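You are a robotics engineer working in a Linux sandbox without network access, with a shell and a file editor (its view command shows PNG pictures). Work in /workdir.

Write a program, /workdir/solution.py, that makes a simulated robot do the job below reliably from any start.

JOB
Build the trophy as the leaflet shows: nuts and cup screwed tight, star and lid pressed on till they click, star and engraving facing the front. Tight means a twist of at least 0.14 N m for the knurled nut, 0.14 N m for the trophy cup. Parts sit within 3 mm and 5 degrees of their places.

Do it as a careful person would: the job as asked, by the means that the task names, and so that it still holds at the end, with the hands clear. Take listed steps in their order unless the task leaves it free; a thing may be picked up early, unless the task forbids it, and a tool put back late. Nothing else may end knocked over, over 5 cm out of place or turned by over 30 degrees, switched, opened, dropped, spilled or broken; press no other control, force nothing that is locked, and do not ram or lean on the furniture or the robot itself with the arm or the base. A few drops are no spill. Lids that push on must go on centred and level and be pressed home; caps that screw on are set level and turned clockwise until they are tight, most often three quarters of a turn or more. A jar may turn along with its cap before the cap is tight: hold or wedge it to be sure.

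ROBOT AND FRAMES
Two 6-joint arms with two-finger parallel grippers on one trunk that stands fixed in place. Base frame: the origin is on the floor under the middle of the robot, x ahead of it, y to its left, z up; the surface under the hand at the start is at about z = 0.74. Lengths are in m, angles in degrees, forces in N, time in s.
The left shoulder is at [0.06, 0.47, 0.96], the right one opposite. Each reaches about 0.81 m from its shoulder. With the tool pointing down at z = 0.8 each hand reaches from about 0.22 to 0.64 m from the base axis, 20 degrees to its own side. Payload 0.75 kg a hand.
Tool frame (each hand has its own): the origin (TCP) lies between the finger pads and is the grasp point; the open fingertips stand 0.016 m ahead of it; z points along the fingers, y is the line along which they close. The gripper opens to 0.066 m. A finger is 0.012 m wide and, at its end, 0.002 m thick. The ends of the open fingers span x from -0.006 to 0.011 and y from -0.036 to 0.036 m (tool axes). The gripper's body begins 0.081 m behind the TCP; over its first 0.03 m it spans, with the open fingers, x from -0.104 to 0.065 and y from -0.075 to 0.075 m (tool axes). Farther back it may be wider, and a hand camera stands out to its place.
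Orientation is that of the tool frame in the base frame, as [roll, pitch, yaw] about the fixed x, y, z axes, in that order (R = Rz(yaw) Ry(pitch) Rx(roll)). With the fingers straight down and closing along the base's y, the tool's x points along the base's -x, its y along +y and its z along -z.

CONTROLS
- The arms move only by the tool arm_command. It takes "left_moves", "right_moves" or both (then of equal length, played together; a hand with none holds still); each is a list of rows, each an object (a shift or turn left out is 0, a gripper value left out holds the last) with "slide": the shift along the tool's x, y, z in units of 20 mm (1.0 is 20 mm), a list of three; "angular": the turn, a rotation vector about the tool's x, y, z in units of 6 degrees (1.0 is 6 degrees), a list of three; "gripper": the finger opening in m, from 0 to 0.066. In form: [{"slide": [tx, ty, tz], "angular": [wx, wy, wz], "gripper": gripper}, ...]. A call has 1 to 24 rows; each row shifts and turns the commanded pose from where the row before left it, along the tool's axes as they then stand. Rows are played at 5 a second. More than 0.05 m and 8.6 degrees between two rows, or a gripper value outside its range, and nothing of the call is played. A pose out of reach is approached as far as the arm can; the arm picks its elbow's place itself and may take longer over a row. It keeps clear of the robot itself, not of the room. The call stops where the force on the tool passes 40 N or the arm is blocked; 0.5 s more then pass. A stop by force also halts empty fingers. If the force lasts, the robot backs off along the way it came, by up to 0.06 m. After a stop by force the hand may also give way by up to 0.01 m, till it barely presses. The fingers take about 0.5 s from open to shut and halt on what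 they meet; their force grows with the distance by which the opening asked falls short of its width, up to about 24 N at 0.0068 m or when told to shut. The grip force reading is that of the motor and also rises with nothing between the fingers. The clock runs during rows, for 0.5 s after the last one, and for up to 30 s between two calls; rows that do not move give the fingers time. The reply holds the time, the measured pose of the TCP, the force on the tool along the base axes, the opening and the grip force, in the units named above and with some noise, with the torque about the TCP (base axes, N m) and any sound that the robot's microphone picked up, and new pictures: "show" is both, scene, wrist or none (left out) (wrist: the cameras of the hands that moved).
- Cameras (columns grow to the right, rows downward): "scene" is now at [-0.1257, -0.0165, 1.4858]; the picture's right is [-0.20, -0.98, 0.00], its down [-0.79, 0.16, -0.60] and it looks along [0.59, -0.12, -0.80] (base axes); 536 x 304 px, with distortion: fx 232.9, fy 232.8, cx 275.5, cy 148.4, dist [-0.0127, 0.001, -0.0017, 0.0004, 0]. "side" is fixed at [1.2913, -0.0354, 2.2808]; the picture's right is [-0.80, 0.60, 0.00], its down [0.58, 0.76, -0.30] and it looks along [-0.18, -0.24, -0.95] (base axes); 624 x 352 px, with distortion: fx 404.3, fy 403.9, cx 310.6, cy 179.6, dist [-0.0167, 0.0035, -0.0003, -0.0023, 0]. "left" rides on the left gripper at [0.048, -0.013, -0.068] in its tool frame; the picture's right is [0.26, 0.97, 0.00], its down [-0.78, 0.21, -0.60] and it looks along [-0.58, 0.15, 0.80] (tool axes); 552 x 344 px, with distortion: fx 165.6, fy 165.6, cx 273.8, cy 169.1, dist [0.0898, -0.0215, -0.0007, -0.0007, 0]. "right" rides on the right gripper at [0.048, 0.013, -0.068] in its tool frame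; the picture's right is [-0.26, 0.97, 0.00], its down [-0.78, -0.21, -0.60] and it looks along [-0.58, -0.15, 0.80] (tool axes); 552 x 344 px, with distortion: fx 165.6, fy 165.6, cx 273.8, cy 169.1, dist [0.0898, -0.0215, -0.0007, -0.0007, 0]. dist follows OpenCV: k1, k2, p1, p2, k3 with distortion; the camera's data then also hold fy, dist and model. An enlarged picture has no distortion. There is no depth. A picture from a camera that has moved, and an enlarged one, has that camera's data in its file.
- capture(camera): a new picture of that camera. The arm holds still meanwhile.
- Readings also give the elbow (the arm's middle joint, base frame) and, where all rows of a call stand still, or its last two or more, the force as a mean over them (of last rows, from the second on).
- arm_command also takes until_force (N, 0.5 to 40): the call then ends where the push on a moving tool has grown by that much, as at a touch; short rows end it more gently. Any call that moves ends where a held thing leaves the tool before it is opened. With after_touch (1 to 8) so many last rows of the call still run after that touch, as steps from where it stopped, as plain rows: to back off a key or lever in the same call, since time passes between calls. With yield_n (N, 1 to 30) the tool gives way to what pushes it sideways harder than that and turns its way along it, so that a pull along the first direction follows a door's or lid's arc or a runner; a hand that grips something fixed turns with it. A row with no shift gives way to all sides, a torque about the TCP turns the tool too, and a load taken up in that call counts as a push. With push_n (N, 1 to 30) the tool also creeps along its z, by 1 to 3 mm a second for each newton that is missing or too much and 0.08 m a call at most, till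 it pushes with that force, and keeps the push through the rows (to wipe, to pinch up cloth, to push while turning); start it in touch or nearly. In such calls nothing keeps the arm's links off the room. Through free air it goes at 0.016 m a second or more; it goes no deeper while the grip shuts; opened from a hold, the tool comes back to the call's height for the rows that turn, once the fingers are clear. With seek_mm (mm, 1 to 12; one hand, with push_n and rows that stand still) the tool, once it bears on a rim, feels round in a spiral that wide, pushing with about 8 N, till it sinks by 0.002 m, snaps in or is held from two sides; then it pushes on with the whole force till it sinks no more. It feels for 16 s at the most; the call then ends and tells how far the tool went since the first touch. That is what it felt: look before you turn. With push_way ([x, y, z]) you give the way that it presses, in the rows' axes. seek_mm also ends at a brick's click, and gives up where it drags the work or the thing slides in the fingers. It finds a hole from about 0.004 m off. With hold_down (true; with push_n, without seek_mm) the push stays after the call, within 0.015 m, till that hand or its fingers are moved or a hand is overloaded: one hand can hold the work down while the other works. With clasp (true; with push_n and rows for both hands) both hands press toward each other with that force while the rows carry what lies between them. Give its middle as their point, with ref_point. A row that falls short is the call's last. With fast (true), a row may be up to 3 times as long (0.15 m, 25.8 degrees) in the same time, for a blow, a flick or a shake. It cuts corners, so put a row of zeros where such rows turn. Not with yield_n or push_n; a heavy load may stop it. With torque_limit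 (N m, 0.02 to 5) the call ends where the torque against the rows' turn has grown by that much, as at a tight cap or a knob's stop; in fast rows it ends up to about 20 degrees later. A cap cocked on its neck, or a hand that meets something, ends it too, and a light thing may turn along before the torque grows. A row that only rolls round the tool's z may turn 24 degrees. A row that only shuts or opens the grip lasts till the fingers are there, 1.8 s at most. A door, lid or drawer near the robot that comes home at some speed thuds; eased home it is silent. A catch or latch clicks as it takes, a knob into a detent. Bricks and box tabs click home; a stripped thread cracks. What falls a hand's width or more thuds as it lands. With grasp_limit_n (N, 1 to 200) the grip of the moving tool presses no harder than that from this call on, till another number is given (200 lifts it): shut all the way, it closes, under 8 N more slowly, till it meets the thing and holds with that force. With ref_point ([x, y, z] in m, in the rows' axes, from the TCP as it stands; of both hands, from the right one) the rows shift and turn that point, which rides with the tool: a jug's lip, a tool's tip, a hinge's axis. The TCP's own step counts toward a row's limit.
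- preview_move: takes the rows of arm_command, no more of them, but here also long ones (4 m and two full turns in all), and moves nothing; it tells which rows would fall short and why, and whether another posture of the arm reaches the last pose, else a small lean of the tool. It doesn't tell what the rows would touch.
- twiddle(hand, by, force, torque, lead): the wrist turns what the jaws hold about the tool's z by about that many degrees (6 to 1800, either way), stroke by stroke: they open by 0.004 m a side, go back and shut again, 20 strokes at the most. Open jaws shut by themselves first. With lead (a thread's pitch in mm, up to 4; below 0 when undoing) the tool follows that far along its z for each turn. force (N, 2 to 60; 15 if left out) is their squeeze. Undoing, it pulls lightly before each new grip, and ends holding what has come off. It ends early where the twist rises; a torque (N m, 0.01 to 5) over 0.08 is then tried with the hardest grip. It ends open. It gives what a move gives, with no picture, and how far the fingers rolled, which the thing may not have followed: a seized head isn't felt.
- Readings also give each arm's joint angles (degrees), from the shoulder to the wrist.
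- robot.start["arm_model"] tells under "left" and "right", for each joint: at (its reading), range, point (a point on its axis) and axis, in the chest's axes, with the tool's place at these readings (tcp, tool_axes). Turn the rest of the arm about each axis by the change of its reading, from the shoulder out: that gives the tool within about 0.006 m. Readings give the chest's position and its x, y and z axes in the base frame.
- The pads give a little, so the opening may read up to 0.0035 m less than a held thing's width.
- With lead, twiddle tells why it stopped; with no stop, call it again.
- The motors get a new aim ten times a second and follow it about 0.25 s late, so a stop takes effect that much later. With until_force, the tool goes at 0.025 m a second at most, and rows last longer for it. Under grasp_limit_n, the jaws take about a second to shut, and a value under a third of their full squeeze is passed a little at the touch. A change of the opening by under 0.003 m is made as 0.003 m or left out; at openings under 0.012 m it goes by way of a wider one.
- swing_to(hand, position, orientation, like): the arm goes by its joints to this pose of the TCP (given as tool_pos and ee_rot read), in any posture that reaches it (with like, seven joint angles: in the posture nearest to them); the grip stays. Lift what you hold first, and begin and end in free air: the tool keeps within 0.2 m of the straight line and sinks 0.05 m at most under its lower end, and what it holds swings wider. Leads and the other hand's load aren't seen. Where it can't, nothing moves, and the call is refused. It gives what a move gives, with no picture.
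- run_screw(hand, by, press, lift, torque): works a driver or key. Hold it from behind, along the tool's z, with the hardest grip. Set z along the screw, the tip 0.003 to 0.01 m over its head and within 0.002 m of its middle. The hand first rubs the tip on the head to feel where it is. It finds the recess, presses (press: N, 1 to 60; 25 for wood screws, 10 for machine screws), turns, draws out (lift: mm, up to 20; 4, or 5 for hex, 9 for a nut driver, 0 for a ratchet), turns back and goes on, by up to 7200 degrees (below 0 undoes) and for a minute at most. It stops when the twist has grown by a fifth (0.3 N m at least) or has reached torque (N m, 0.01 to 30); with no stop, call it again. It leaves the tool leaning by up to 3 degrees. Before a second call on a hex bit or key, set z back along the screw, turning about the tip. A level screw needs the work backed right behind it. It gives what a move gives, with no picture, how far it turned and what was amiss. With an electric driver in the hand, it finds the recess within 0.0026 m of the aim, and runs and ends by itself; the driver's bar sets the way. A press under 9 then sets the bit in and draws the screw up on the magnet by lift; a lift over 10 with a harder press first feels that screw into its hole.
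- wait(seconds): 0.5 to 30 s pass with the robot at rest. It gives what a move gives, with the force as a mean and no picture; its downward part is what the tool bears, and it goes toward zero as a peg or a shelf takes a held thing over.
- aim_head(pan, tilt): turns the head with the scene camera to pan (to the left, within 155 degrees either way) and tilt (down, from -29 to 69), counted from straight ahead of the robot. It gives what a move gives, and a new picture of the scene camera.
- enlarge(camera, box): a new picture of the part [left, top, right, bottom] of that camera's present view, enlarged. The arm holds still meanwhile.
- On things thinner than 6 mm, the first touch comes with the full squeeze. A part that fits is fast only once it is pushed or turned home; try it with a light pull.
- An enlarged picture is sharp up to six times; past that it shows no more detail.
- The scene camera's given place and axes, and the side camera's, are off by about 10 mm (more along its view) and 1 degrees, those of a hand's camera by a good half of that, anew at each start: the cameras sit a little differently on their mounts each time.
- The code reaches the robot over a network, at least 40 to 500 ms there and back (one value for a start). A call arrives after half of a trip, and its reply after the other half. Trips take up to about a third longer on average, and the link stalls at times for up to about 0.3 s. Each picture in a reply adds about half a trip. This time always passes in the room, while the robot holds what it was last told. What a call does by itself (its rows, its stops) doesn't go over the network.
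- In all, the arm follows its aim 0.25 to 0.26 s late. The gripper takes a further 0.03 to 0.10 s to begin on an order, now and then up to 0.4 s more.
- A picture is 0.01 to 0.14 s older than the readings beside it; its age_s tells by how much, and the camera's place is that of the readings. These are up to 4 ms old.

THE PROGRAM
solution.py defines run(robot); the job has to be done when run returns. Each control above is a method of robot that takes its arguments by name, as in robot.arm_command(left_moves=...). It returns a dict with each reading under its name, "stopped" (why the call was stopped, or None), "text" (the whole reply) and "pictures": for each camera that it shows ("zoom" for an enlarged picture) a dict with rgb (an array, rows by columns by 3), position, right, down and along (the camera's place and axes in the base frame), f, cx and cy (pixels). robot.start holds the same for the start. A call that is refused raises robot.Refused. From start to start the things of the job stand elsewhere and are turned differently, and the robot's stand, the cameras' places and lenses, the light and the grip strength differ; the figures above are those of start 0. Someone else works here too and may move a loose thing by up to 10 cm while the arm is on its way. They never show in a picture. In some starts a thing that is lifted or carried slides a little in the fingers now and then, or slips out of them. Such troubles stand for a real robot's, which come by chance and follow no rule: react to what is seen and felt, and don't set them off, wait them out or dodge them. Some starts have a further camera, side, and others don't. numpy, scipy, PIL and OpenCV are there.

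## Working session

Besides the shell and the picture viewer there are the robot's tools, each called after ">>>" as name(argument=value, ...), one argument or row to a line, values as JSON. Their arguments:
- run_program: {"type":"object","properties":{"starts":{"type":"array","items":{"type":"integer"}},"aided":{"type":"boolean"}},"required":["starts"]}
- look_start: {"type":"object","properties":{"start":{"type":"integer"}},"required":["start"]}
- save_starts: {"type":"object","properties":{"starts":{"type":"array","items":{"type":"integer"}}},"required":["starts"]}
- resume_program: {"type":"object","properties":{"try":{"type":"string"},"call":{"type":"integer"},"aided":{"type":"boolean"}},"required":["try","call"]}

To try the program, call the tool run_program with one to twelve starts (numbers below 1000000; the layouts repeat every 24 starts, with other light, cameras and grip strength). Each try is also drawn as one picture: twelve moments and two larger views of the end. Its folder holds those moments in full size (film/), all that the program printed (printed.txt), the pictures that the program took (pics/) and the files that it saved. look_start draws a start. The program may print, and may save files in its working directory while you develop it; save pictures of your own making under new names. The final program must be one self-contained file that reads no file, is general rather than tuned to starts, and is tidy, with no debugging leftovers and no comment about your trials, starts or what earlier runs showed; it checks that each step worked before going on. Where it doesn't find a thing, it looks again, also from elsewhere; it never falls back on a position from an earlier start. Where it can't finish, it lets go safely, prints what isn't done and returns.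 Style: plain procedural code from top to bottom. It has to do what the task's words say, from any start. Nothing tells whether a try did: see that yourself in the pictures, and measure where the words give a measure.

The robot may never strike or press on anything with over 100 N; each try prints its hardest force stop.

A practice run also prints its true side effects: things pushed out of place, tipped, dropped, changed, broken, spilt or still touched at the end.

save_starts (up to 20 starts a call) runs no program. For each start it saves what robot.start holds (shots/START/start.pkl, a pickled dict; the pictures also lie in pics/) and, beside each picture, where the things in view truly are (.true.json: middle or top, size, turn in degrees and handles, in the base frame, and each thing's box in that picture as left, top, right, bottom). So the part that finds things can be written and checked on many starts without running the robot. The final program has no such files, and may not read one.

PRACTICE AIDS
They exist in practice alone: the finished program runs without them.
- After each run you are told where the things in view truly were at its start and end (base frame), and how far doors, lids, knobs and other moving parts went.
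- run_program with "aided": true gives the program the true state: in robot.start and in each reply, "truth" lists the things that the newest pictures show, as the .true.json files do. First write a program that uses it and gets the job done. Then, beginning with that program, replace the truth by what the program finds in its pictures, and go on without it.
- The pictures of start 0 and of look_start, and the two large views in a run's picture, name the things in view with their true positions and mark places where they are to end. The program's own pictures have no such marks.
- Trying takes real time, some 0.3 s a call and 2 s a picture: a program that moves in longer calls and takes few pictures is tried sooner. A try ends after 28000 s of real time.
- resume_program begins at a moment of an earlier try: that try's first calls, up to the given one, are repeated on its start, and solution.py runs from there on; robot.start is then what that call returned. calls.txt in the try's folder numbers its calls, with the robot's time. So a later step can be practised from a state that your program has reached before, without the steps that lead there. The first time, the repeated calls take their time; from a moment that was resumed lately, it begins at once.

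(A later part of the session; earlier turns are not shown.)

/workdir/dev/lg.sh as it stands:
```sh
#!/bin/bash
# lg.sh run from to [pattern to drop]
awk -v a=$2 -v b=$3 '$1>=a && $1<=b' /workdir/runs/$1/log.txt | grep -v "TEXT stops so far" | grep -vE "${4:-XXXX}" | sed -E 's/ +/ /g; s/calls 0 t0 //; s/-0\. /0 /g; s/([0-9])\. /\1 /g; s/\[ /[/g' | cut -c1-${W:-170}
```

```bash
cd /workdir && cat src/k_job.py
```

```text
# ---------------------------------------------------------------- the job
# The leaflet's steps: part, what it goes on, its places there (mm), how far above them it enters (mm), its finish.

STEPS = [('star', 'base', [(14, 0, 30)], 8, 'press'),
         ('foot', 'base', [(14, -56, 30), (14, 56, 30)], 107.5, 'rest'),
         ('tall column', 'base', [(14, -56, 42), (14, 56, 42)], 95.5, 'rest'),
         ('plate', 'base', [(-40.5, 0, 30)], 8, 'rest'),
         ('deck', 'base', [(14, 0, 112)], 25.5, 'rest'),
         ('nut', 'base', [(14, -56, 126), (14, 56, 126)], 11.5, 'screw'),
         ('riser', 'deck', [(0, 0, 14)], 64, 'rest'),
         ('short column', 'deck', [(0, 0, 28)], 50, 'rest'),
         ('collar', 'deck', [(0, 0, 60)], 18, 'rest'),
         ('cup', 'deck', [(0, 0, 68)], 10.8, 'screw'),
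         ('lid', 'cup', [(0, 0, 60.3)], 7.2, 'press')]


def new_job(robot):
    names = ['base'] + [name for name, _, places, _, _ in STEPS for _ in places]
    parts = [{'name': name, 'state': 'lost', 'T': None} for name in names]
    goals = [{'name': name, 'support': parts[names.index(support)], 'offset': pose(np.array(place) * MM),
              'entry': entry * MM, 'finish': finish, 'move': None, 'done': False}
             for name, support, places, entry, finish in STEPS for place in places]
    return {'robot': robot, 'arms': [new_arm(robot.start, hand) for hand in SIDE], 'parts': parts, 'base': parts[0],
            'goals': goals, 'fixtures': [], 'blanks': [], 'failures': [], 'clicks': 0}


def parts_that_are(job, state, name=None):
    return [part for part in job['parts'] if part['state'] == state and name in (None, part['name'])]


def survey(job):
    """Looks over the table with the head camera and notes where the loose parts are."""
    for arm in job['arms']:
        park(job, arm)
    view = survey_view(job)
    if view is None:
        return
    if job['base']['state'] == 'lost':
        leaflet = find_leaflet(view)
        job['fixtures'] = [(leaflet, np.eye(4))] if leaflet else []
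    if job['base']['state'] == 'placed':
        follow_trophy(job, 1.2 * MM)
    take_in(job, view, parts_that_are(job, 'loose') + parts_that_are(job, 'lost'))


def leaning(position, heading, lean):
    return pose(position, spin(2, heading * DEG) @ spin(1, -lean * DEG) @ np.diag([-1, 1, -1]))


def search(job, name):
    """Looks for a lost part with the head and then with the hands' cameras, over the mat and round the trophy."""
    survey(job)
    job['blanks'] = []
    for arm, (x, y, heading) in product(job['arms'], ((-0.30, 0.10, -10), (-0.16, 0.16, -60), (-0.22, 0.30, 10))):
        side = SIDE[arm['hand']]
        if not parts_that_are(job, 'loose', name) and go_to(job, arm, leaning([x, side * y, 0.2], side * heading, 10), OPEN):
            ahead = apply(tool_now(arm), list(product((-0.3, 0.05), (-0.15, 0.15), [0.2])))
            take_in(job, hand_view(job, arm, ahead), parts_that_are(job, 'lost', name))


def calibrate(job, arm):
    """Measures the hand camera's mount and the errors of the arm's readings; gives the views of the base."""
    base, side, views = job['base'], SIDE[arm['hand']], []
    for x, y, z, heading, lean in ((-0.14, 0.15, 0.21, -35, 15), (-0.09, 0.17, 0.17, -70, 30), (-0.17, 0.10, 0.16, -10, 25)):
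        if go_to(job, arm, leaning(base['T'][:3, 3] + [x, side * y, z], side * heading, lean)):
            if 'measured' not in arm and measure_mount(job, arm):
                arm['measured'] = True
            set_grip(job, arm, OPEN)
            if not views:
                look(job, arm, [corners_of(base, 0.15)],
                     [(SOLIDS[part['name']], part['T']) for part in parts_that_are(job, 'loose')])
            views += [view for view in look(job, arm, [corners_of(base, 0.06)], []) if view['sure']]
    return views if 'measured' in arm else []


def prepare(job):
    """Finds the parts, calibrates both arms and measures the base; tells whether all that worked."""
    base = job['base']
    survey(job)
    if base['state'] == 'lost':
        return False
    base['T'] = upright(shifted(base['T'], -base['T'][2, 3] * UP))
    from_head, views = base_from_head(job), [calibrate(job, arm) for arm in job['arms']]
    if not all(views):
        return False
    fit = fit_solid(views[0] + views[1], SOLIDS['base'], base['T'], on_the_level(2 * MM, DEG), bodies_of(job, base), 500)
    if fit['share'] < 0.5:
        return False
    job['home'], base['T'], base['state'] = upright(fit['T']), upright(fit['T']), 'placed'
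    if from_head is not None:
        for key in ('T', 'correction'):
            job['head'][key] = base['T'] @ inverse(upright(from_head)) @ job['head'][key]
    job['fixtures'] += [(SUPPORTS[part['name']], nearest_rest(part['name'], part['T']))
                        for part in parts_that_are(job, 'loose') if part['name'] in SUPPORTS]
    return True


def screw(job, goal):
    """Turns the part down its thread till two strokes running meet the limit of the twist; tells whether they did."""
    part = goal['move']['part']
    stroke = plan_stroke(job, part)
    if stroke is None or not go_to(job, stroke['arm'], backed(part['T'] @ stroke['grip']), wider(stroke['width'])):
        return False
    arm, resisted = stroke['arm'], 0
    heights = [height_on_place(job, hand_view(job, arm, corners_of(part, 0.02)), goal, part)]
    if heights[-1] is None:
        return False
    go_in(job, arm, part['T'] @ stroke['grip'])
    while heights[-1] is not None and resisted < 2 and len(heights) < 30:
        stalled = len(heights) > 2 and heights[-3] - heights[-1] < 0.15 * MM
        if heights[-1] > stroke['near'] and not stalled and not resisted:
            for _ in range(int(np.clip((heights[-1] - stroke['near']) / PITCH * 2 * np.pi / stroke['angle'], 1, 6))):
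                quick_stroke(job, stroke, part['T'])
            follow_trophy(job, 1.2 * MM)
        else:
            resisted = resisted + 1 if firm_stroke(job, stroke, part['T']) else 0
        heights.append(height_on_place(job, snapshot(job, arm, corners_of(part, 0.02)), goal, part))
    glide(job, arm, backed(tool_now(arm)), opening=wider(stroke['width']))
    return resisted == 2 and heights[-1] is not None and heights[-1] < 2.2 * MM


def send_home(job, goal, seat):
    """Takes the held part, which has entered, the rest of its way or into its thread, lets it go and looks at it."""
    arm, felt = goal['move']['arm'], False
    if goal['finish'] == 'screw':
        for force in (3, 4):
            bear_down(job, arm, seat, force)
        twist(job, arm, goal_pose(goal)[:3, 3], 50 * DEG, 3)
    elif goal['finish'] == 'press':
        felt = press(job, arm, seat)
    else:
        felt = lower(job, arm, seat) < 2 * MM
    let_go(job, arm, shifted(goal_pose(goal), max(height_over(arm, seat), 0) * UP), 'placed')
    judge(job, goal, felt)


def judge(job, goal, felt):
    """Decides from what was felt and what is seen whether the part is home, has to be worked on, or is gone."""
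    part = goal['move']['part']
    height = height_on_place(job, hand_view(job, goal['move']['arm'], corners_of(part, 0.02)), goal, part)
    if height is None and not felt:
        part['state'], goal['move'] = 'lost', None
    elif goal['finish'] == 'rest':
        goal['done'] = height is None or height < 3 * MM
    elif goal['finish'] == 'press':
        goal['done'] = felt or height < 0.6 * MM
    if goal['done']:
        part['T'] = seated(goal, part)


def finish(job, goal):
    """Works on a part that is on its place but not yet home."""
    move = goal['move']
    arm, part = move['arm'], move['part']
    follow_trophy(job, 1.2 * MM)
    if goal['finish'] == 'screw' and screw(job, goal):
        goal['done'], part['T'] = True, seated(goal, part)
    elif go_to(job, arm, backed(part['T'] @ move['grip']), move['opening']):
        judge(job, goal, False)
        if goal['move'] and not goal['done'] and goal['finish'] != 'screw' and take_hold(job, move):
            send_home(job, goal, seat_for(arm, seated(goal, part)))


def put_back(job, move):
    """Sets the held part down where it was taken from, or else on a free spot."""
    arm, part, origin = move['arm'], move['part'], move['origin']
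    spots = sorted(relay_poses(job, dict(part, T=origin), obstacles(job)), key=lambda spot: spot[1])
    for T in [origin] + [T @ alike for T, _ in spots for alike in symmetries(part['name'])[::3]]:
        if not arm['held'] or set_down(job, arm, T):
            break


def install(job, move):
    """Takes the held part to its place; tells whether it is there."""
    arm, part, goal = move['arm'], move['part'], move['goal']
    follow_trophy(job, 1.2 * MM)
    seat = thread_on(job, arm, goal)
    if seat is not None:
        goal['move'] = move
        send_home(job, goal, seat)
    elif not arm['held'] and np.linalg.norm((part['T'] - goal_pose(goal))[:2, 3]) < 0.02:
        goal['move'], part['T'], part['state'] = move, goal_pose(goal), 'placed'
        set_grip(job, arm, move['opening'])
        judge(job, goal, False)
    return goal['move'] is not None


def carry_out(job, move):
    """Picks a part and takes it to its place or to a free spot; tells whether it did, and else surveys the table."""
    arm, tool = move['arm'], move['part']['T'] @ move['grip']
    if pick(job, move) and (install(job, move) if move['goal'] else set_down(job, arm, move['rest'])):
        return True
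    if arm['held']:
        put_back(job, move)
    job['failures'].append(tool)
    survey(job)
    return False


def set_aside(job, part):
    for _ in range(3):
        move = plan_aside(job, part) if part['state'] == 'loose' else None
        if move is None or carry_out(job, move):
            break


def drag_base(job, T):
    """Drags the bare base over the mat by its peg till it stands at pose T."""
    base = job['base']
    for _ in range(4):
        move = plan_drag(job, T) if np.linalg.norm((T - base['T'])[:2, 3]) > 1.5 * MM else None
        if move is None or not go_to(job, move['arm'], backed(base['T'] @ move['grip']), move['opening']):
            break
        arm, way = move['arm'], (T - base['T'])[:3, 3] * [1, 1, 0]
        look(job, arm, [corners_of(base, 0.03)])
        if take_hold(job, move):
            start = tool_now(arm)
            glide(job, arm, shifted(start, way), 4 * MM, False)
            settle(job, arm, shifted(start, way), PAD, tolerance(0.8, 1.5, 2), 4, False)
            let_go(job, arm, shifted(base['T'], (tool_now(arm) - start)[:3, 3] * [1, 1, 0]), 'placed')
        park(job, arm)
        follow_trophy(job, 0)


def clear_way(job, part):
    """Makes sure that the part can be taken at its turn; tells whether anything had to be moved for that."""
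    plan = plan_clearing(job, part) if part['state'] == 'loose' else None
    if plan is None:
        return False
    others, shift = plan
    for other in others:
        set_aside(job, other)
    if np.any(shift):
        drag_base(job, shifted(job['home'], np.r_[shift, 0]))
        set_aside(job, part)
        drag_base(job, job['home'])
    elif hardship(foreseen(job, part['name']), part) > HARD:
        set_aside(job, part)
    return True


def get_unstuck(job, part, attempt):
    """With no way to bring the part home: looks at it again, and then makes room round it or round the trophy."""
    if attempt == 1:
        part['state'] = 'lost'
        search(job, part['name'])
    elif not clear_way(job, part):
        near = neighbours(job, job['base'] if np.isfinite(hardship(job, part)) else part)
        for other in [other for other in near if other is not part][:2]:
            set_aside(job, other)


def build(job, name):
    """Brings the parts of this name home; tells whether they all are."""
    goals, dead_ends = [goal for goal in job['goals'] if goal['name'] == name], 0
    for _ in range(10 + 5 * len(goals)):
        waiting = [goal for goal in goals if not goal['done']]
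        begun, parts = [goal for goal in waiting if goal['move']], parts_that_are(job, 'loose', name)
        if not waiting or dead_ends > 4 or any(arm['held'] for arm in job['arms']):
            break
        move = plan_move(job, parts, waiting) if parts and not begun else None
        if move:
            carry_out(job, move)
        elif begun:
            finish(job, begun[0])
        elif not parts:
            search(job, name)
        else:
            dead_ends += 1
            get_unstuck(job, parts[0], dead_ends)
    return all(goal['done'] for goal in goals)


def run(robot):
    job = new_job(robot)
    for arm in job['arms']:
        reset_aim(job, arm)
    if any(prepare(job) for _ in range(3)):
        for part in job['parts']:
            clear_way(job, part)
        for name, *_ in STEPS:
            if not build(job, name):
                break
    for arm in job['arms']:
        park(job, arm)
    missing = [goal['name'] for goal in job['goals'] if not goal['done']]
    print('Not done: ' + ', '.join(missing) if missing else 'The trophy is built.')
```

```bash
cd /workdir && cat src/h_plan.py
```

```text
# ---------------------------------------------------------------- planning
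# The pads take a part at one of its holds: (point on the part, width there, how awkward it is), in millimetres.

PAD = np.array([3.5, 0, 11]) * MM
HOLDS = {'foot': [((0, 0, 7.3), 46, 0)], 'riser': [((0, 0, 7.3), 36, 0)], 'collar': [((0, 0, 7.3), 38, 0)],
         'nut': [((0, 0, 9), 24.2, 0)], 'short column': [((0, 0, 18), 25.6, 0)],
         'tall column': [((0, 0, 35), 33.2, 0), ((0, 0, 55), 33.2, 0.2)], 'cup': [((0, 0, 54), 54, 0)],
         'lid': [((0, 0, 28.5), 15.8, 0)], 'star': [((0, 0, 9.5), 25, 0)],
         'deck': [((0, 0, 38), 5, 0), ((0, 0, 58), 5, 0.3)], 'base': [((14, 0, 38.3), 5, 0)],
         'plate': [((0, y, 23), 4, abs(y) / 60) for y in (-30, -15, 0, 15, 30)]}
HEADINGS = {'star': range(18, 180, 36), 'deck': range(0, 180, 7), 'plate': (90, 270),
            'base': range(-90, 91, 6), 'foot': (0, 5), 'riser': (0, 5), 'collar': (0, 5)}
# The flats of the star's foot give it its true heading. A grip on the foot's corners is good enough to stand it up
# for a better one, and a skew grip to move it as it lies: (point, width, how awkward, skew, how rough).
ROUGH_HOLDS = {'star': [((0, 0, 8.5), 25.6, 0, 0, 1)] + [
    ((x, 0, 6.5), width, 0.5 + skew / 45, way * skew, 2) for way in (1, -1)
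    for x, width, skew in ((0, 27, 15), (0, 27, 30), (-10, 23, 45), (-11, 21, 60), (-11, 18, 75), (-11, 16, 90))]}
BACK = 0.045
LIFT = 0.030
RELAY_COST = 3.0
HARD = 4.5
BASE_SHIFTS = np.array([(0, 0), (-35, 0), (-55, 0), (-25, 40), (-25, -40), (0, 50), (0, -50)]) * MM
STROKES = (4, 7, 11, 14)
# For what is screwed on: the opening, the turn per row and the push of a quick stroke; the height over the seat from
# which the strokes are firm, their opening, the twist beyond the joints' friction that ends them, and the turn after.
SCREWS = {'nut': {'light': 20.7 * MM, 'pace': 21 * DEG, 'push': 0.0,
                  'near': 0.45 * MM, 'firm': 0.0, 'limit': 0.07, 'after': 18 * DEG},
          'cup': {'light': 49.5 * MM, 'pace': 9 * DEG, 'push': 2.0,
                  'near': 1.3 * MM, 'firm': 49.5 * MM, 'limit': 0.15, 'after': 7 * DEG}}
JOINT_RANGE = np.array([[-170, 170], [-95, 67], [26, 160], [-150, 150], [14, 122], [-172, 172]]) * DEG


def distance_field(solid, step):
    low, high = solid['corners'].min(0) - 0.03, solid['corners'].max(0) + 0.03
    grid = np.stack(np.meshgrid(*[np.arange(a, b, step) for a, b in zip(low, high)], indexing='ij'), -1)
    gaps = [np.min([(layer @ p['planes'][:, :3].T + p['planes'][:, 3]).max(-1) for p in solid['pieces']], axis=0)
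            for layer in grid]
    return {'low': low - step / 2, 'step': step, 'gaps': np.array(gaps, np.float32)}


def clearances(solid, poses, points):
    """For each pose of the solid its distance from the nearest of the points, up to 30 mm."""
    if 'field' not in solid:
        solid['field'] = distance_field(solid, (solid['radius'] + 0.03) / 60)
    field, gaps = solid['field'], np.full(len(poses), 0.03)
    for first in range(0, len(poses), 100):
        some = poses[first:first + 100]
        middles = some[:, :3, :3] @ solid['middle'] + some[:, :3, 3]
        which, near = np.nonzero(cdist(middles, points) < solid['radius'] + 0.03)
        local = np.einsum('ni,nij->nj', points[near] - some[which, :3, 3], some[which, :3, :3])
        cells = ((local - field['low']) / field['step']).astype(int).clip(0, np.array(field['gaps'].shape) - 1)
        np.minimum.at(gaps, first + which, field['gaps'][tuple(cells.T)].astype(float))
    return gaps


def heights(solid, poses):
    """For each pose of the solid the height of its lowest corner over the mat or the table."""
    corners = poses[:, :3, :3] @ solid['corners'].T + poses[:, :3, 3:]
    on_mat = np.all(np.abs(corners[:, :2]) < MAT_HALF[:, None] + MM, axis=1)
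    return (corners[:, 2] - np.where(on_mat, 0, TABLE_Z)).min(1)


def moved(poses, shifts):
    poses = poses.copy()
    poses[..., :3, 3] += shifts
    return poses


def forearms(arm, q):
    q, poses = q + arm['offsets'], np.tile(np.eye(4), (len(q), 1, 1))
    poses[:, :3, :3] = spin(2, q[:, 0]) @ spin(1, q[:, 1] + q[:, 2])
    upper = (spin(2, q[:, 0]) @ spin(1, q[:, 1] + arm['crook']))[:, :, 2]
    return arm['stand'] @ moved(poses, arm['shoulder'] + upper * arm['upper'] + poses[:, :3, 2] * arm['fore'])


def trunk_gaps(arm, tools):
    """For each pose the room between the hand and the robot's own deck and shoulder mounts."""
    tools = inverse(arm['stand']) @ tools
    x, y, z = np.moveaxis(tools[:, :3, :3] @ HAND_BODY[arm['hand']]['skin'].T + tools[:, :3, 3:], 1, 0)
    return np.minimum(np.maximum(x - 0.185, z - 0.860), np.maximum(np.hypot(x - 0.06, np.abs(y) - 0.47) - 0.12, z - 0.93)).min(1)


def hand_gaps(arm, tools, q, openings, points, slack=0.0):
    """The room that hand and forearm have to spare in each pose; the fingertips may come close to the ground."""
    body = HAND_BODY[arm['hand']]
    fingers = {side: moved(tools, side * tools[:, :3, 1] * openings[:, None] / 2) for side in FINGERS}
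    gaps = np.minimum(heights(body, tools) - 4 * MM, 3 * trunk_gaps(arm, tools)) + slack
    gaps[np.minimum(*[heights(FINGERS[side], fingers[side]) for side in FINGERS]) < 0.2 * MM - slack] = -MM
    for solid, poses, margin in [(FINGERS[side], fingers[side], 1.5 * MM) for side in FINGERS] + [
            (body, tools, 4 * MM), (FOREARM, forearms(arm, q), 8 * MM)]:
        if len(points):
            gaps[gaps > 0] = np.minimum(gaps[gaps > 0], clearances(solid, poses[gaps > 0], points) - margin + slack)
    return gaps


def joint_room(q):
    return np.minimum(q - JOINT_RANGE[:, 0], JOINT_RANGE[:, 1] - q).min(-1)


def pose_costs(arm, tools, openings, points):
    """How awkward each pose is, from 0 to 5, by its nearness to the joints' limits and to things; else infinite."""
    q, costs = joints_for(arm, tools), np.full(len(tools), np.inf)
    room = joint_room(q)
    live = room > -1.5 * DEG
    gaps = hand_gaps(arm, tools[live], q[live], openings[live], points, 0.7 * MM)
    prices = 2 * np.exp(-room[live] / (9 * DEG)) + 2.3 * np.exp(-np.abs(gaps) / (5 * MM))
    costs[live] = np.where(gaps > 0, prices, np.inf)
    return costs


def symmetries(name):
    angles = range(0, 360, 10 if name in ROUND else 360 if name in ('plate', 'base') else 180)
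    alike = [pose(R=spin(2, angle * DEG)) for angle in angles]
    if name in REVERSIBLE:
        alike += [pose(2 * SOLIDS[name]['middle'], spin(0, np.pi)) @ T for T in alike]
    return np.array(alike)


def grips_of(name):
    """The kinds of grip on a part, as poses of the tool in the part's frame, with their widths, costs and roughness."""
    holds = [hold + (0, 0, heading) for hold in HOLDS[name] for heading in HEADINGS.get(name, [0])]
    holds, kinds = holds + [hold + (0,) for hold in ROUGH_HOLDS.get(name, [])], []
    for (point, width, cost, skew, rough, heading), lean, over in product(holds, np.arange(0, 136, 4), (0, 1)):
        R = (spin(0, skew * DEG) @ spin(2, heading * DEG) @ spin(1, -lean * DEG) @ np.diag([-1, 1, -1])
             @ spin(2, over * np.pi))
        kinds.append((pose(np.array(point) * MM - R @ PAD, R), width * MM, cost + lean / 100 + 0.7 * over, rough))
    grips = dict(zip(('tools', 'widths', 'costs', 'rough'), (np.array(column) for column in zip(*kinds))))
    clear = np.ones(len(kinds), bool)
    for side, finger in FINGERS.items():
        fingers = moved(grips['tools'], side * grips['tools'][:, :3, 1] * grips['widths'][:, None] / 2)
        clear &= clearances(finger, fingers, SOLIDS[name]['skin']) > -1.2 * MM
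    return {key: column[clear] for key, column in grips.items()}


def wider(width):
    return np.minimum(width + 12 * MM, OPEN)


def backed(tools, distance=BACK):
    """The poses drawn back from a grip: upward, and also along the fingers where these lean far."""
    fingers = tools[..., :3, 2]
    share = np.clip(4 * np.linalg.norm(fingers[..., :2], axis=-1, keepdims=True) - 2.3, 0, 1)
    return moved(tools, distance * unit(UP - share * fingers))


def grip_costs(arm, name, grips, T, rise, points):
    """Costs, by kind of grip and symmetry, of coming to the part at pose T and of raising or lowering it there."""
    alike = symmetries(name)
    tools = (T @ alike[None] @ grips['tools'][:, None]).reshape(-1, 4, 4)
    widths = np.repeat(grips['widths'], len(alike))
    costs = np.repeat(np.where((grips['rough'] > 1) & (T[2, 2] > 0.7), np.inf, 0), len(alike))
    with_part = np.vstack([points, apply(T, SOLIDS[name]['skin'])]) if len(points) else points
    lifts = np.linspace(rise, 0, int(rise / 0.035) + 2)[:-1] if len(points) else [rise]
    backs = (0, BACK, BACK / 3, 2 * BACK / 3) if len(points) else (0, BACK)
    for back, lift in [(back, 0) for back in backs] + [(0, lift) for lift in lifts]:
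        live = np.isfinite(costs)
        at = moved(backed(tools[live], back), lift * UP)
        costs[live] = np.maximum(costs[live], pose_costs(arm, at, widths[live], points) if lift
                                 else pose_costs(arm, at, wider(widths[live]), with_part))
    return costs.reshape(-1, len(alike))


def goal_pose(goal):
    """Where the part is to end: upright, on its support as that was last seen."""
    return upright(goal['support']['T'] @ goal['offset'])


def goal_costs(arm, grips, goal, points):
    costs = grip_costs(arm, goal['name'], grips, goal_pose(goal), goal['entry'] + 12 * MM, points)
    costs[grips['rough'] > 0] = np.inf
    if goal['finish'] == 'screw':
        costs[:, :36] = np.max([np.roll(costs[:, :36], step, axis=1) for step in range(6)], axis=0)
        costs[:, 36:] = np.inf
    return costs


def obstacles(job, without=None):
    """Points on all that stands on the table, and along the mat's rim."""
    rim = MAT_ROWS[MAT_ROWS[:, 6] == 0, :3] - 2.5 * MM * UP
    return np.vstack([rim] + [apply(T, solid['skin']) for solid, T in bodies_of(job, without)])


def has_room(job, arm, tool, opening, without=None):
    """Whether the hand can take the pose, if only just."""
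    q, points = joints_for(arm, tool), obstacles(job, without)
    return joint_room(q) > -4 * DEG and hand_gaps(arm, tool[None], q[None], np.array([opening]), points, 2 * MM)[0] > 0


def relay_poses(job, part, points):
    """Poses on the free spots of the mat in which the part can be set down, each with a cost for its crowding."""
    name, solid = part['name'], SOLIDS[part['name']]
    rests = [np.eye(3)] if name in ROUND else [spin(2, yaw * DEG) for yaw in range(0, 180, 30)]
    if abs(part['T'][2, 2]) < 0.7:
        rests += [spin(2, yaw * DEG) @ spin(1, tilt * DEG) for tilt, _ in USUAL_RESTS.get(name, []) if tilt
                  for yaw in range(0, 180 if name in REVERSIBLE else 360, 30)]
    standing, poses = points[points[:, 2] > 0, :2], []
    for x, y, R in product(np.arange(-0.235, -0.05, 0.045), np.arange(-0.385, 0.39, 0.035), rests * (name != 'plate')):
        T = pose([x, y, 0] - R @ solid['middle'], R)
        T = shifted(T, -UP * apply(T, solid['corners'])[:, 2].min())
        outline = apply(T, solid['corners'][::3])[:, :2]
        gap = cdist(outline, standing[np.abs(standing - [x, y]).max(1) < solid['radius'] + 0.08]).min(initial=0.08)
        if outline[:, 0].min() > 2 * MM - MAT_HALF[0] and gap > 0.018 and abs(y - job['home'][1, 3]) > 0.105 + solid['radius']:
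            poses.append((T, 3 * np.exp(-gap / 0.025)))
    return poses


def best_relay(job, part, grips, takes, ends, points):
    """The set-down with which the easiest way to the ends, by one or two set-downs, begins: (cost, pose, costs).

    All spots are rated as if they were free, and only the most promising ones are then checked for room."""
    def costs_at(spot, among):
        return np.array([grip_costs(arm, part['name'], grips, spot[0], LIFT, among) for arm in job['arms']]) + spot[1]

    spots, checked, best = relay_poses(job, part, points), {}, (np.inf, None, None)
    table = np.array([costs_at(spot, points[:0]).min(2) for spot in spots])
    while len(checked) < min(len(spots), 60 if best[1] is None else 14):
        last = (table + ends).min((1, 2))
        onward = (table + last[:, None, None]).min(0) + grips['costs'] + RELAY_COST
        totals = (table + takes).min((1, 2)) + RELAY_COST + np.minimum(last, (table + onward).min((1, 2)))
        best = min([(totals[k], spots[k][0], checked[k]) for k in checked if np.isfinite(totals[k])],
                   key=lambda option: option[0], default=(np.inf, None, None))
        totals[list(checked)] = np.inf
        if totals.min() >= best[0]:
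            break
        checked[totals.argmin()] = costs_at(spots[totals.argmin()], points)
        table[totals.argmin()] = checked[totals.argmin()].min(2)
    return best


def take_costs(job, part, grips, points):
    """Costs of taking the part, by hand, kind of grip and symmetry; what is like a grip that failed costs more."""
    costs = np.array([grip_costs(arm, part['name'], grips, part['T'], LIFT, points) for arm in job['arms']])
    tools = part['T'] @ symmetries(part['name'])[None] @ grips['tools'][:, None]
    for failed in job['failures']:
        costs += 1.5 * np.exp(-np.sum(((tools - failed)[..., :3, 2:] / [0.35, 0.025]) ** 2, axis=(-2, -1)))
    return costs


def chosen_move(job, grips, cost, part, takes, goal, T, ends):
    """The hand and the grip for the move, and the way round that the part goes; None if there is no such move."""
    if not np.isfinite(cost):
        return None
    alike = symmetries(part['name'])
    hand, kind = np.unravel_index((takes.min(2) + ends.min(2) + grips['costs']).argmin(), takes.shape[:2])
    part['T'] = part['T'] @ alike[takes[hand, kind].argmin()]
    return {'arm': job['arms'][hand], 'part': part, 'grip': grips['tools'][kind], 'width': grips['widths'][kind],
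            'opening': wider(grips['widths'][kind]), 'rough': grips['rough'][kind] > 1,
            'goal': goal, 'rest': T, 'turn': alike[ends[hand, kind].argmin()], 'cost': cost}


def plan_move(job, parts, goals):
    """The first move on the easiest way to bring one of the parts to one of the goals; None if there is no way."""
    grips, options, tables = grips_of(parts[0]['name']), [], []
    for part in parts:
        points = obstacles(job, part)
        takes = take_costs(job, part, grips, points)
        ends = [np.array([goal_costs(arm, grips, goal, points) for arm in job['arms']]) for goal in goals]
        tables.append((part, points, takes, np.min(ends, axis=(0, 3)) + grips['costs']))
        options += [((takes.min(2) + end.min(2) + grips['costs']).min(), part, takes, goal, goal_pose(goal), end)
                    for goal, end in zip(goals, ends)]
    for part, points, takes, ends in tables:
        if min(option[0] for option in options) > RELAY_COST + 4:
            cost, T, end = best_relay(job, part, grips, takes.min(2) + grips['costs'], ends, points)
            options.append((cost, part, takes, None, T, end))
    return chosen_move(job, grips, *min(options, key=lambda option: option[0]))


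def plan_aside(job, part):
    """A move that sets the part down on a free spot away from where it is; None if there is no way."""
    grips, points = grips_of(part['name']), obstacles(job, part)
    takes, taken = take_costs(job, part, grips, points), apply(part['T'], SOLIDS[part['name']]['skin'])
    cost, T, end = best_relay(job, part, grips, takes.min(2) + grips['costs'], grips['costs'], np.vstack([points, taken]))
    return chosen_move(job, grips, cost, part, takes, None, T, end)


def foreseen(job, name):
    """The job as it will stand when the parts of this name have their turn."""
    parts = {id(part): dict(part) for part in job['parts']}
    for goal in job['goals'][:[goal['name'] for goal in job['goals']].index(name)]:
        if not goal['done']:
            part = next(part for part in parts.values() if part['name'] == goal['name'] and part['state'] != 'placed')
            part.update(T=goal_pose(dict(goal, support=parts[id(goal['support'])])), state='placed')
    return dict(job, parts=list(parts.values()))


def hardship(job, part, gone=(), shift=(0, 0)):
    """The cost of the easiest grip on the part, as things stand or with some of them gone and the base shifted."""
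    others = [dict(other, T=shifted(other['T'], np.r_[shift, 0])) if other is job['base'] else other
              for other in job['parts'] if all(other['T'] is not one['T'] for one in [part, *gone])]
    grips = grips_of(part['name'])
    return (take_costs(job, part, grips, obstacles(dict(job, parts=others))).min(2) + grips['costs']).min()


def neighbours(job, part):
    """The loose parts near this one that could be set aside, the nearest first."""
    others = [(np.linalg.norm((other['T'] - part['T'])[:2, 3]), k) for k, other in enumerate(job['parts'])
              if other['state'] == 'loose' and other is not part and other['name'] not in SUPPORTS]
    return [job['parts'][k] for gap, k in sorted(others) if gap < 0.2]


def run_over(job, shift):
    """The loose parts that the base would touch if it were shifted so."""
    poses = np.array([shifted(job['base']['T'], share * np.r_[shift, 0]) for share in (0.33, 0.67, 1)])
    return [part for part in job['parts'] if part['state'] == 'loose' and np.any(shift)
            and clearances(SOLIDS['base'], poses, apply(part['T'], SOLIDS[part['name']]['skin'])).min() < 7 * MM]


def plan_clearing(job, part):
    """How to get at a part that will be hard to take at its turn: which parts to set aside first, and how far to shift
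    the base while the part itself is set aside. None if there is no need or no way."""
    best = (hardship(foreseen(job, part['name']), part), None)
    near, bare = neighbours(job, part)[:3], not any(goal['move'] for goal in job['goals'])
    for shift, gone in product(BASE_SHIFTS[:None if bare else 1], [[]] + [[other] for other in near] + [near]):
        gone = gone + [other for other in run_over(job, shift) if all(other is not one for one in gone)]
        toil = 0.5 + 0.7 * len(gone) + 1.5 * np.any(shift) + 20 * abs(shift[1])
        if best[0] > max(HARD, toil + 2) and all(other is not part and other['name'] not in SUPPORTS for other in gone):
            best = min(best, (toil + hardship(job, part, gone, shift), (gone, shift)), key=lambda option: option[0])
    return best[1]


def plan_drag(job, T):
    """The hand and the grip with which the base can be dragged by its peg to pose T; None if there is none."""
    base, grips, points = job['base'], grips_of('base'), obstacles(job, job['base'])
    takes, ends = (np.array([grip_costs(arm, 'base', grips, at, 0, points) for arm in job['arms']]) for at in (base['T'], T))
    return chosen_move(job, grips, (takes + ends).min(), base, takes, None, T, ends)


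def plan_stroke(job, part):
    """The hand and the grip with which the upright part can be turned farthest clockwise; None if there is none."""
    name, points, options = part['name'], obstacles(job, part), []
    grips, alike = grips_of(name), symmetries(name)[:36]
    for arm in job['arms']:
        costs = grip_costs(arm, name, grips, part['T'], 0, points)[:, :36]
        q = joints_for(arm, part['T'] @ alike[None] @ grips['tools'][:, None])
        costs[np.abs(q - np.roll(q, 1, axis=1)).max(2) > 35 * DEG] = np.inf
        for steps in STROKES:
            worst = np.max([np.roll(costs, step, axis=1) for step in range(steps + 1)], axis=0)
            totals = worst + grips['costs'][:, None] + 30 / steps + 0.5 * arm['parked']
            kind, first = np.unravel_index(totals.argmin(), totals.shape)
            options.append({'cost': totals.min(), 'arm': arm, 'grip': alike[first] @ grips['tools'][kind],
                            'width': grips['widths'][kind], 'angle': steps * 10 * DEG})
    best = min(options, key=lambda option: option['cost'])
    return dict(best, **SCREWS[name]) if np.isfinite(best['cost']) else None


def path_gaps(arm, path, opening, points):
    tools = np.array([tool_at(arm, q) for q in path])
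    gaps = hand_gaps(arm, tools, np.array(path), np.full(len(path), opening), points)
    lowest = np.minimum(*[heights(solid, tools @ T) for solid, T in fingers_at(np.eye(4), opening)])
    if arm['held']:
        solid, poses = SOLIDS[arm['held']['name']], tools @ arm['held']['in hand']
        gaps = np.minimum(gaps, np.minimum(heights(solid, poses), clearances(solid, poses, points)))
    return np.minimum(gaps, lowest), tools[:, :3, 3]


def route(job, arm, end, opening):
    """Corners of a way of the joints to the end that keeps clear of things, raised and drawn in as needed."""
    start, points, ways = arm['q'], obstacles(job), []
    for first, second, tuck in product((0, 5, 11, 20, 32), (0, 5, 11, 20, 32), (0, 20, 45)):
        vias = [q + np.array([0, -up - tuck, 1.5 * tuck, 0, 0, 0]) * DEG for q, up in ((start, first), (end, second))]
        corners = [start] + [q for q, up in zip(vias, (first, second)) if up + tuck] + [end]
        if all(q[1] > JOINT_RANGE[1, 0] and q[2] < JOINT_RANGE[2, 1] for q in vias):
            ways.append((np.linalg.norm(np.diff(corners, axis=0) * [1, 1, 0.6, 0.3, 0.3, 0.2], axis=1).sum(), corners))
    best = (-np.inf, None)
    for _, corners in sorted(ways, key=lambda way: way[0]):
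        gaps, places = path_gaps(arm, [start] + joint_steps(arm, corners, 0.012, 4 * DEG), opening, points)
        gone = np.r_[0, np.cumsum(np.linalg.norm(np.diff(places, axis=0), axis=1))]
        wanted = np.minimum(np.minimum(gaps[0] + 0.15 * gone, gaps[-1] + 0.15 * (gone[-1] - gone)) - 2.5 * MM, 0.020)
        shortfalls = np.minimum(gaps - wanted, 0) / np.maximum(wanted, 3 * MM)
        if shortfalls.min() == 0:
            return corners
        merit = shortfalls.min() + 0.1 * shortfalls.sum()
        if merit > best[0] + 0.03 and gaps.min() >= min(gaps[0], gaps[-1], 3 * MM) - MM:
            best = (merit, corners)
    return best[1]
```

```bash
cd /workdir && W=150 dev/lg.sh 031_start1 0 110 "glide|travel|set_grip|has_room" | head -130
```

```text
 11 12 16 reg sh0.68 n856 su1 corr [6.2 2.6 -1.4 -0.2 0 -0.2] sd [0.1 0.05 0.11] tries 3000 t0.2
 11 12 26 survey calls 9 t24 
 12 12 32 fit base_from_head base sh0.84 n781 su3 moved [-2.7 0.3 -0.2 0 0 -0.3] at [-145.5 0.5 -0.2] tilt 0.0 t0.1
 12 12 32 base_from_head calls 1 t7 base [-145.5 0.5] yaw -0.1 (known [-142.8 0.2] 0.2) TRUE []
 17 30 40 measure_mount calls 4 t4 True [-8.5 3.1 7.3 -0.4 0 -0.4]
 19 32 42 reg sh0.83 n2338 su2 corr [7.7 -2 1 -1 1.4 1.5] sd [0.13 0.12 0.13] tries 3500 t0.9
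 20 32 44 reg sh0.83 n228 su1 corr [-0.1 0.2 -0.1 -0.1 0 -0.1] sd [0.19 0.21 0.26] tries 100 t0.0
 23 37 48 reg sh0.83 n227 su1 corr [-0.2 -0.8 -0.6 -0.1 0.3 -0.2] sd [0.18 0.16 0.21] tries 142 t0.0
 26 41 52 reg sh0.78 n177 su1 corr [-0.4 -0.2 0.4 -0.2 0.1 -0.1] sd [0.13 0.24 0.18] tries 100 t0.0
 33 54 63 measure_mount calls 4 t3 True [-9.8 1 5.5 0.5 -0.2 0 ]
 35 56 66 reg sh0.85 n1790 su1 corr [5.6 -4 0 0.1 0.4 1.3] sd [0.12 0.14 0.13] tries 3500 t0.8
 36 56 68 reg sh0.84 n210 su1 corr [-0.4 -0.2 -0.1 0 0 0.1] sd [0.13 0.19 0.26] tries 100 t0.0
 39 60 72 reg sh0.80 n175 su1 corr [0.9 -0.6 0 0.2 -0.3 0 ] sd [0.18 0.15 0.22] tries 201 t0.0
 42 65 76 reg sh0.83 n203 su0 corr [0.7 0.3 0 -0.1 -0.1 -0.1] sd [0.12 0.22 0.2 ] tries 100 t0.0
 42 65 76 fit prepare base sh0.88 n3872 su3 moved [-1.9 0.1 -0.3 0 0 -0.1] at [-144.7 0.3 -0.3] tilt 0.0 t0.4
 42 65 76 prepare calls 40 t75 -> True
 42 65 77 plan_clearing calls 0 t1 star None
 42 65 79 plan_clearing calls 0 t2 foot None
 42 65 82 plan_clearing calls 0 t3 foot None
 42 65 85 plan_clearing calls 0 t3 tall column None
 42 65 88 plan_clearing calls 0 t3 tall column None
 42 65 89 plan_clearing plate None
 42 65 91 plan_clearing calls 0 t2 deck None
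 42 65 92 plan_clearing calls 0 t1 nut None
 42 65 93 plan_clearing calls 0 t1 nut None
 42 65 95 plan_clearing calls 0 t2 riser None
 42 65 95 plan_clearing short column ([], array([0., 0.]))
 42 65 114 plan_aside calls 0 t18 == ASIDE short column right 7.3 az44 ln40 q[28,59,57,22,27,-31] -> az70 ln40 q[-21,38,101,51,55,-124] [-145 -385.]
 44 99 140 reg sh0.91 n46 su0 corr [0.5 -1.1 0.2 0 -0.1 0 ] sd [0.1 0.13 0.12] tries 187 t0.0
 44 99 140 fit locate short column sh0.07 n160 su2 moved [-2.9 -1.8 -0.8 -0.1 0 0 ] at [-9.1 -3.6 -0.7] tilt 0.2 t0.1
 45 99 141 reg sh0.90 n105 su0 corr [0 0.2 -0.1 0 0 0 ] sd [0.1 0.14 0.1 ] tries 100 t0.0
 45 99 141 approach calls 3 t27 -> False
 45 99 141 pick calls 3 t27 -> False
 53 105 151 fit base_from_head base sh0.84 n782 su1 moved [0.2 0 -0.1 0 0 0 ] at [-144.5 0.3 -0.4] tilt 0.0 t0.1
 53 105 151 base_from_head calls 1 t1 base [-144.5 0.3] yaw -0.0 (known [-144.7 0.3] 0.0) TRUE []
 53 105 162 survey calls 8 t21 
 53 105 162 carry_out calls 11 t48 -> False
 53 105 163 plan_aside calls 0 t1 NONE
 53 105 163 set_aside calls 11 t67 
 53 105 164 plan_clearing calls 0 t2 collar None
 53 105 165 plan_clearing cup None
 53 105 166 plan_clearing calls 0 t1 lid None
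 53 105 166 ==== STEP star
 53 105 185 plan_move calls 0 t19 == star right 11.7 h9 az43 ln42 q[50,61,55,-13,22,-13] -> az-55 ln40 q[10,35,109,-68,39,96] RELAY [-119 -400.] t100 
 56 144 227 reg sh0.89 n65 su1 corr [0.3 0.6 0.8 0.1 0 0 ] sd [0.14 0.18 0.16] tries 100 t0.0
 56 144 227 fit locate star sh0.96 n164 su0 moved [-0.4 0 -0.1 0 0.4 -0.5] at [-125.9 177.9 14.9] tilt 101.0 t0.1
 56 144 227 fit locate star sh0.94 n165 su0 moved [0.3 0.5 0 0 0 0.1] at [-125.4 178.4 14 ] tilt 100.0 t0.0
 58 146 230 reg sh0.87 n68 su1 corr [0 -0.1 -0.3 0 0 0 ] sd [0.11 0.17 0.13] tries 100 t0.0
 58 146 230 fit locate star sh0.94 n190 su0 moved [-0.2 -0.4 0.6 -1 -0.8 -0.2] at [-125.6 178.1 14.2] tilt 99.3 t0.1
 58 146 230 fit locate star sh0.93 n189 su0 moved [0.3 0.5 0 0 0 0.2] at [-125.3 178.5 14 ] tilt 100.0 t0.0
 58 146 230 approach calls 5 t46 -> True
 59 148 232 settle True left [0 -0.3 0.3 -0.2 0.2 0.1]
 61 151 236 steer calls 1 t1 at [0.6 0.4 0.8 0 0 0.1] w [-9.4 -10.4 3.2 0.22 -0.3 0.04]
 61 151 236 settle calls 1 t1 True left [0.6 0.4 0.8 0 0 0.1]
 62 152 238 take_hold calls 4 t8 -> True
 63 154 242 pick calls 10 t58 -> True
 66 162 256 reg sh0.87 n14 su0 corr [0 0.1 0.2 -0.2 0.1 0 ] sd [0.18 0.22 0.27] tries 100 t0.0
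 66 162 256 fit measure_held star sh0.85 n214 su2 moved [-0.7 0.2 0.1 -0.5 0.3 0.4] at [-121.3 -401.7 43.8] tilt 99.7 t0.0
 66 162 256 fit measure_held star sh0.89 n214 su1 moved [-0.9 0.4 0.5 -2.4 1.8 -0.3] at [-121.6 -401.6 44 ] tilt 99.4 t0.1
 66 162 256 fit measure_held star sh0.77 n213 su0 moved [-0.1 0 0 0 0.1 0 ] at [-120.9 -402.1 43.6] tilt 99.7 t0.0
 68 166 261 steer calls 1 t1 at [1.2 0.6 1.1 0.4 -0.1 -0.1] w [-5.2 -1.4 2.5 -0.02 -0.05 0.1 ]
 69 167 263 steer calls 1 t1 at [1.2 0.6 1.1 0.4 -0.1 -0.1] w [-4.4 -0.2 3 0.03 -0.03 0.14]
 70 168 264 steer calls 1 t1 at [1.3 0.6 1 0.4 -0.1 -0.1] w [-3.9 -1.3 2.5 0.01 -0.05 0.12]
 71 169 266 steer calls 1 t1 at [1.1 0.6 0.9 0.5 0 0 ] w [-0.9 0.8 2.3 -0.04 -0.02 0.01]
 71 169 266 settle calls 4 t6 False left [1.1 0.6 0.9 0.5 0 0 ]
 72 170 268 steer calls 1 t2 at [0.3 1 0.7 0.2 0 -0.2] w [-2.4 -1.6 5 0.42 -0.09 0.15]
 73 171 270 steer calls 1 t2 at [-0.1 0.9 -1.1 0.1 0.2 -0.1] w [-0.9 1.2 6.4 -0.02 0.09 -0.15]
 73 171 270 bear_down calls 1 t2 F2 at [-0.1 0.9 -0.4 0.1 0.2 -0.1] w [-0.9 1.2 6.4 -0.02 0.09 -0.15]
 73 171 270 lower calls 7 t14 at [-0.1 0.9 -0.4 0.1 0.2 -0.1]
 77 175 277 reg sh0.77 n24 su1 corr [-0.1 0.4 0.3 -0.1 0 0 ] sd [0.28 0.25 0.35] tries 100 t0.0
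 77 175 278 fit locate star sh0.92 n176 su1 moved [-1.1 0.7 -0.2 -2.7 0.9 -0.4] at [-120.4 -399.1 14.6] tilt 100.6 t0.1
 77 175 278 fit locate star sh0.92 n175 su0 moved [0.4 -0.1 0 0 0 -0.4] at [-120.2 -399.6 13.9] tilt 100.0 t0.0
 77 175 278 set_down calls 14 t35 -> True
 77 175 278 carry_out calls 24 t93 -> True
 77 175 279 plan_move calls 0 t1 == star right 4.7 h9 az-51 ln47 q[12,36,113,-84,41,113] -> az18 ln56 UP q[46,41,103,-125,27,-34] 
 79 179 283 reg sh0.90 n24 su1 corr [-0.2 -0.1 0.3 0 0.1 0 ] sd [0.33 0.24 0.33] tries 100 t0.0
 79 179 283 fit locate star sh0.92 n196 su0 moved [0.1 -0.2 0 -1.6 -0.2 0.1] at [-120.1 -399.7 14.5] tilt 101.0 t0.1
 79 179 283 fit locate star sh0.88 n196 su0 moved [0.1 0 0 0 0 0 ] at [-119.9 -399.9 14 ] tilt 100.0 t0.0
 79 179 283 approach calls 2 t5 -> True
 81 182 286 steer calls 1 t1 at [0.4 -0.7 0 -0.1 0 -0.1] w [-3.6 0.1 2 -0.32 -0.03 -0.14]
 81 182 286 settle calls 1 t1 True left [0.4 -0.7 0 -0.1 0 -0.1]
 83 185 291 steer calls 1 t2 at [1.6 0.3 1 0.5 0.5 -0.2] w [-3.1 -0.8 4.2 0.12 -0.17 0.15]
 84 186 293 steer calls 1 t2 at [1.5 0.3 1 0.6 0.5 -0.3] w [-4.6 -1.1 5.2 0.13 -0.11 0.11]
 85 187 295 steer calls 1 t2 at [1.7 0.3 1.1 0.6 0.5 -0.3] w [-2.9 0 3.7 -0.17 -0.06 -0.05]
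 85 187 295 settle calls 3 t7 False left [1.7 0.3 1.1 0.6 0.5 -0.3]
 86 188 297 take_hold calls 7 t14 -> True
 87 190 300 pick calls 10 t21 -> True
 88 190 301 fit base_from_head base sh0.84 n782 su1 moved [0.2 0 -0.1 0 0 -0.1] at [-144.5 0.3 -0.4] tilt 0.0 t0.1
 88 190 301 base_from_head calls 1 t1 base [-144.5 0.3] yaw -0.0 (known [-144.7 0.3] 0.0) TRUE [([0.51, -0.115, 0.821], -90.0, 0)]
 92 201 321 reg sh0.82 n472 su1 corr [1.1 0.3 1.2 0.1 0 -0.1] sd [0.03 0.06 0.08] tries 100 t0.1
 92 201 321 fit measure_held star sh0.60 n215 su6 moved [-1.9 -0.6 0.7 -0.4 0.4 0.4] at [-132.9 2.9 52.3] tilt 0.4 t0.0
 92 201 321 fit measure_held star sh0.89 n215 su5 moved [-2.1 -0.4 1 -0.9 0.3 5.5] at [-133 2.7 52.6] tilt 0.7 t0.1
 92 201 321 fit measure_held star sh0.59 n215 su2 moved [-1.8 -0.3 0.3 -0.5 0.4 0.1] at [-132.8 3 51.9] tilt 0.5 t0.0
 93 202 323 steer calls 1 t2 at [0.9 2.4 1.7 -0.1 0 0.5] w [1.4 1.1 6.6 0.03 0.43 0.12]
 94 203 324 steer calls 1 t1 at [0 -1 -0.6 -0.1 0.7 -0.8] w [-1.9 -3.7 3.1 0.01 0.3 0.24]
 95 204 326 steer calls 1 t1 at [0 -0.4 -0.1 -0.3 0.5 -0.5] w [-2.6 -2.1 2 0.03 -0.17 -0.25]
 95 204 326 settle calls 3 t5 True left [0 -0.4 -0.1 -0.3 0.5 -0.5]
 96 205 327 steer calls 1 t1 at [1.3 0.1 1.2 -0.3 -0.2 -0.3] w [-3 -1 6.2 0.05 0.38 0.13]
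 97 206 329 steer calls 1 t2 at [1 0.9 2.1 0 -0.1 0.3] w [-0.4 1.6 3.6 0.03 -0.29 -0.27]
 98 207 332 steer calls 1 t3 at [1 0.5 2.5 0 -0.1 0.2] w [-3.4 -3.3 5.8 -0.06 0.22 0.2 ]
 98 207 332 enter calls 6 t11 True at [1 0.5 5 0 -0.1 0.2]
 98 207 332 thread_on calls 10 t30 -> True
 99 208 335 steer calls 1 t3 at [0.7 0.2 -0.9 -0.3 -0.4 0.2] w [5.9 2.7 10 0.14 0.25 0.2 ]
 99 208 335 bear_down calls 1 t3 F8 at [0.7 0.2 4.1 -0.3 -0.4 0.2] w [5.9 2.7 10 0.14 0.25 0.2 ]
 100 209 337 steer calls 1 t2 at [0.6 0.1 -1.8 -0.4 -0.4 0.2] w [12.2 8.7 15.6 0.14 0.27 0.2 ]
 100 209 337 bear_down calls 1 t2 F16 at [0.6 0.1 2.3 -0.4 -0.4 0.2] w [12.2 8.7 15.6 0.14 0.27 0.2 ]
 101 210 339 steer calls 1 t2 at [0.7 0 -0.4 -0.4 -0.5 0.3] w [10.2 6 19.9 0.11 -0.21 0.22]
 101 210 339 bear_down calls 1 t2 F21 at [0.7 0 2 -0.4 -0.5 0.3] w [10.2 6 19.9 0.11 -0.21 0.22]
 102 211 342 TEXT heard: snap
 102 211 342 SOUND heard snap
 102 211 342 steer calls 1 t3 at [0.6 0 0 -0.2 -0.7 0.4] w [18.5 12.3 24 0.22 0.34 0.41]
 102 211 342 bear_down calls 1 t3 F26 at [0.6 0 1.9 -0.2 -0.7 0.4] w [18.5 12.3 24 0.22 0.34 0.41]
 102 211 342 press calls 4 t10 -> True
 103 212 345 TEXT heard: pop
 103 212 345 SOUND heard pop
 106 216 350 reg sh0.86 n180 su4 corr [0.1 0 0.8 0 0.2 0 ] sd [0.06 0.06 0.15] tries 100 t0.1
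 106 216 350 fit <genexpr> star sh0.73 n249 su1 moved [-0.4 -0.6 0.6 0 -0.2 0.7] at [-131 -0.3 32.2] tilt 0.2 t0.1
 106 216 350 height_on_place star 2.49 at [-0.3 -0.6 2.5 0 0 0.7] TRUE [([0.524, -0.115, 0.814], 95.0, 0)]
 106 216 350 judge calls 1 t1 star felt True done True
 106 216 350 carry_out calls 29 t71 -> True
 106 216 350 build calls 53 t185 -> True
 106 216 350 ==== STEP foot
 106 216 360 plan_move calls 0 t10 == foot right 3.3 h7 az121 ln32 q[40,40,97,44,46,-111] -> az90 ln32 q[23,44,80,38,50,-89] 
 109 234 375 reg sh0.89 n19 su2 corr [-0.5 0.3 -0.2 -0.1 0.1 0.2] sd [0.18 0.32 0.36] tries 100 t0.0
 109 234 375 fit locate foot sh0.93 n132 su0 moved [-0.2 -0.3 0.3 0.2 0.2 0 ] at [-309.6 22.4 -11.7] tilt 0.4 t0.0
 109 234 375 fit locate foot sh0.92 n132 su0 moved [0 0.1 0.1 0 0 0 ] at [-309.6 22.5 -11.9] tilt 0.0 t0.0
 109 234 375 approach calls 3 t14 -> True
 110 237 377 settle True left [-0.1 0 -0.7 0.1 0.3 -0.1]
```

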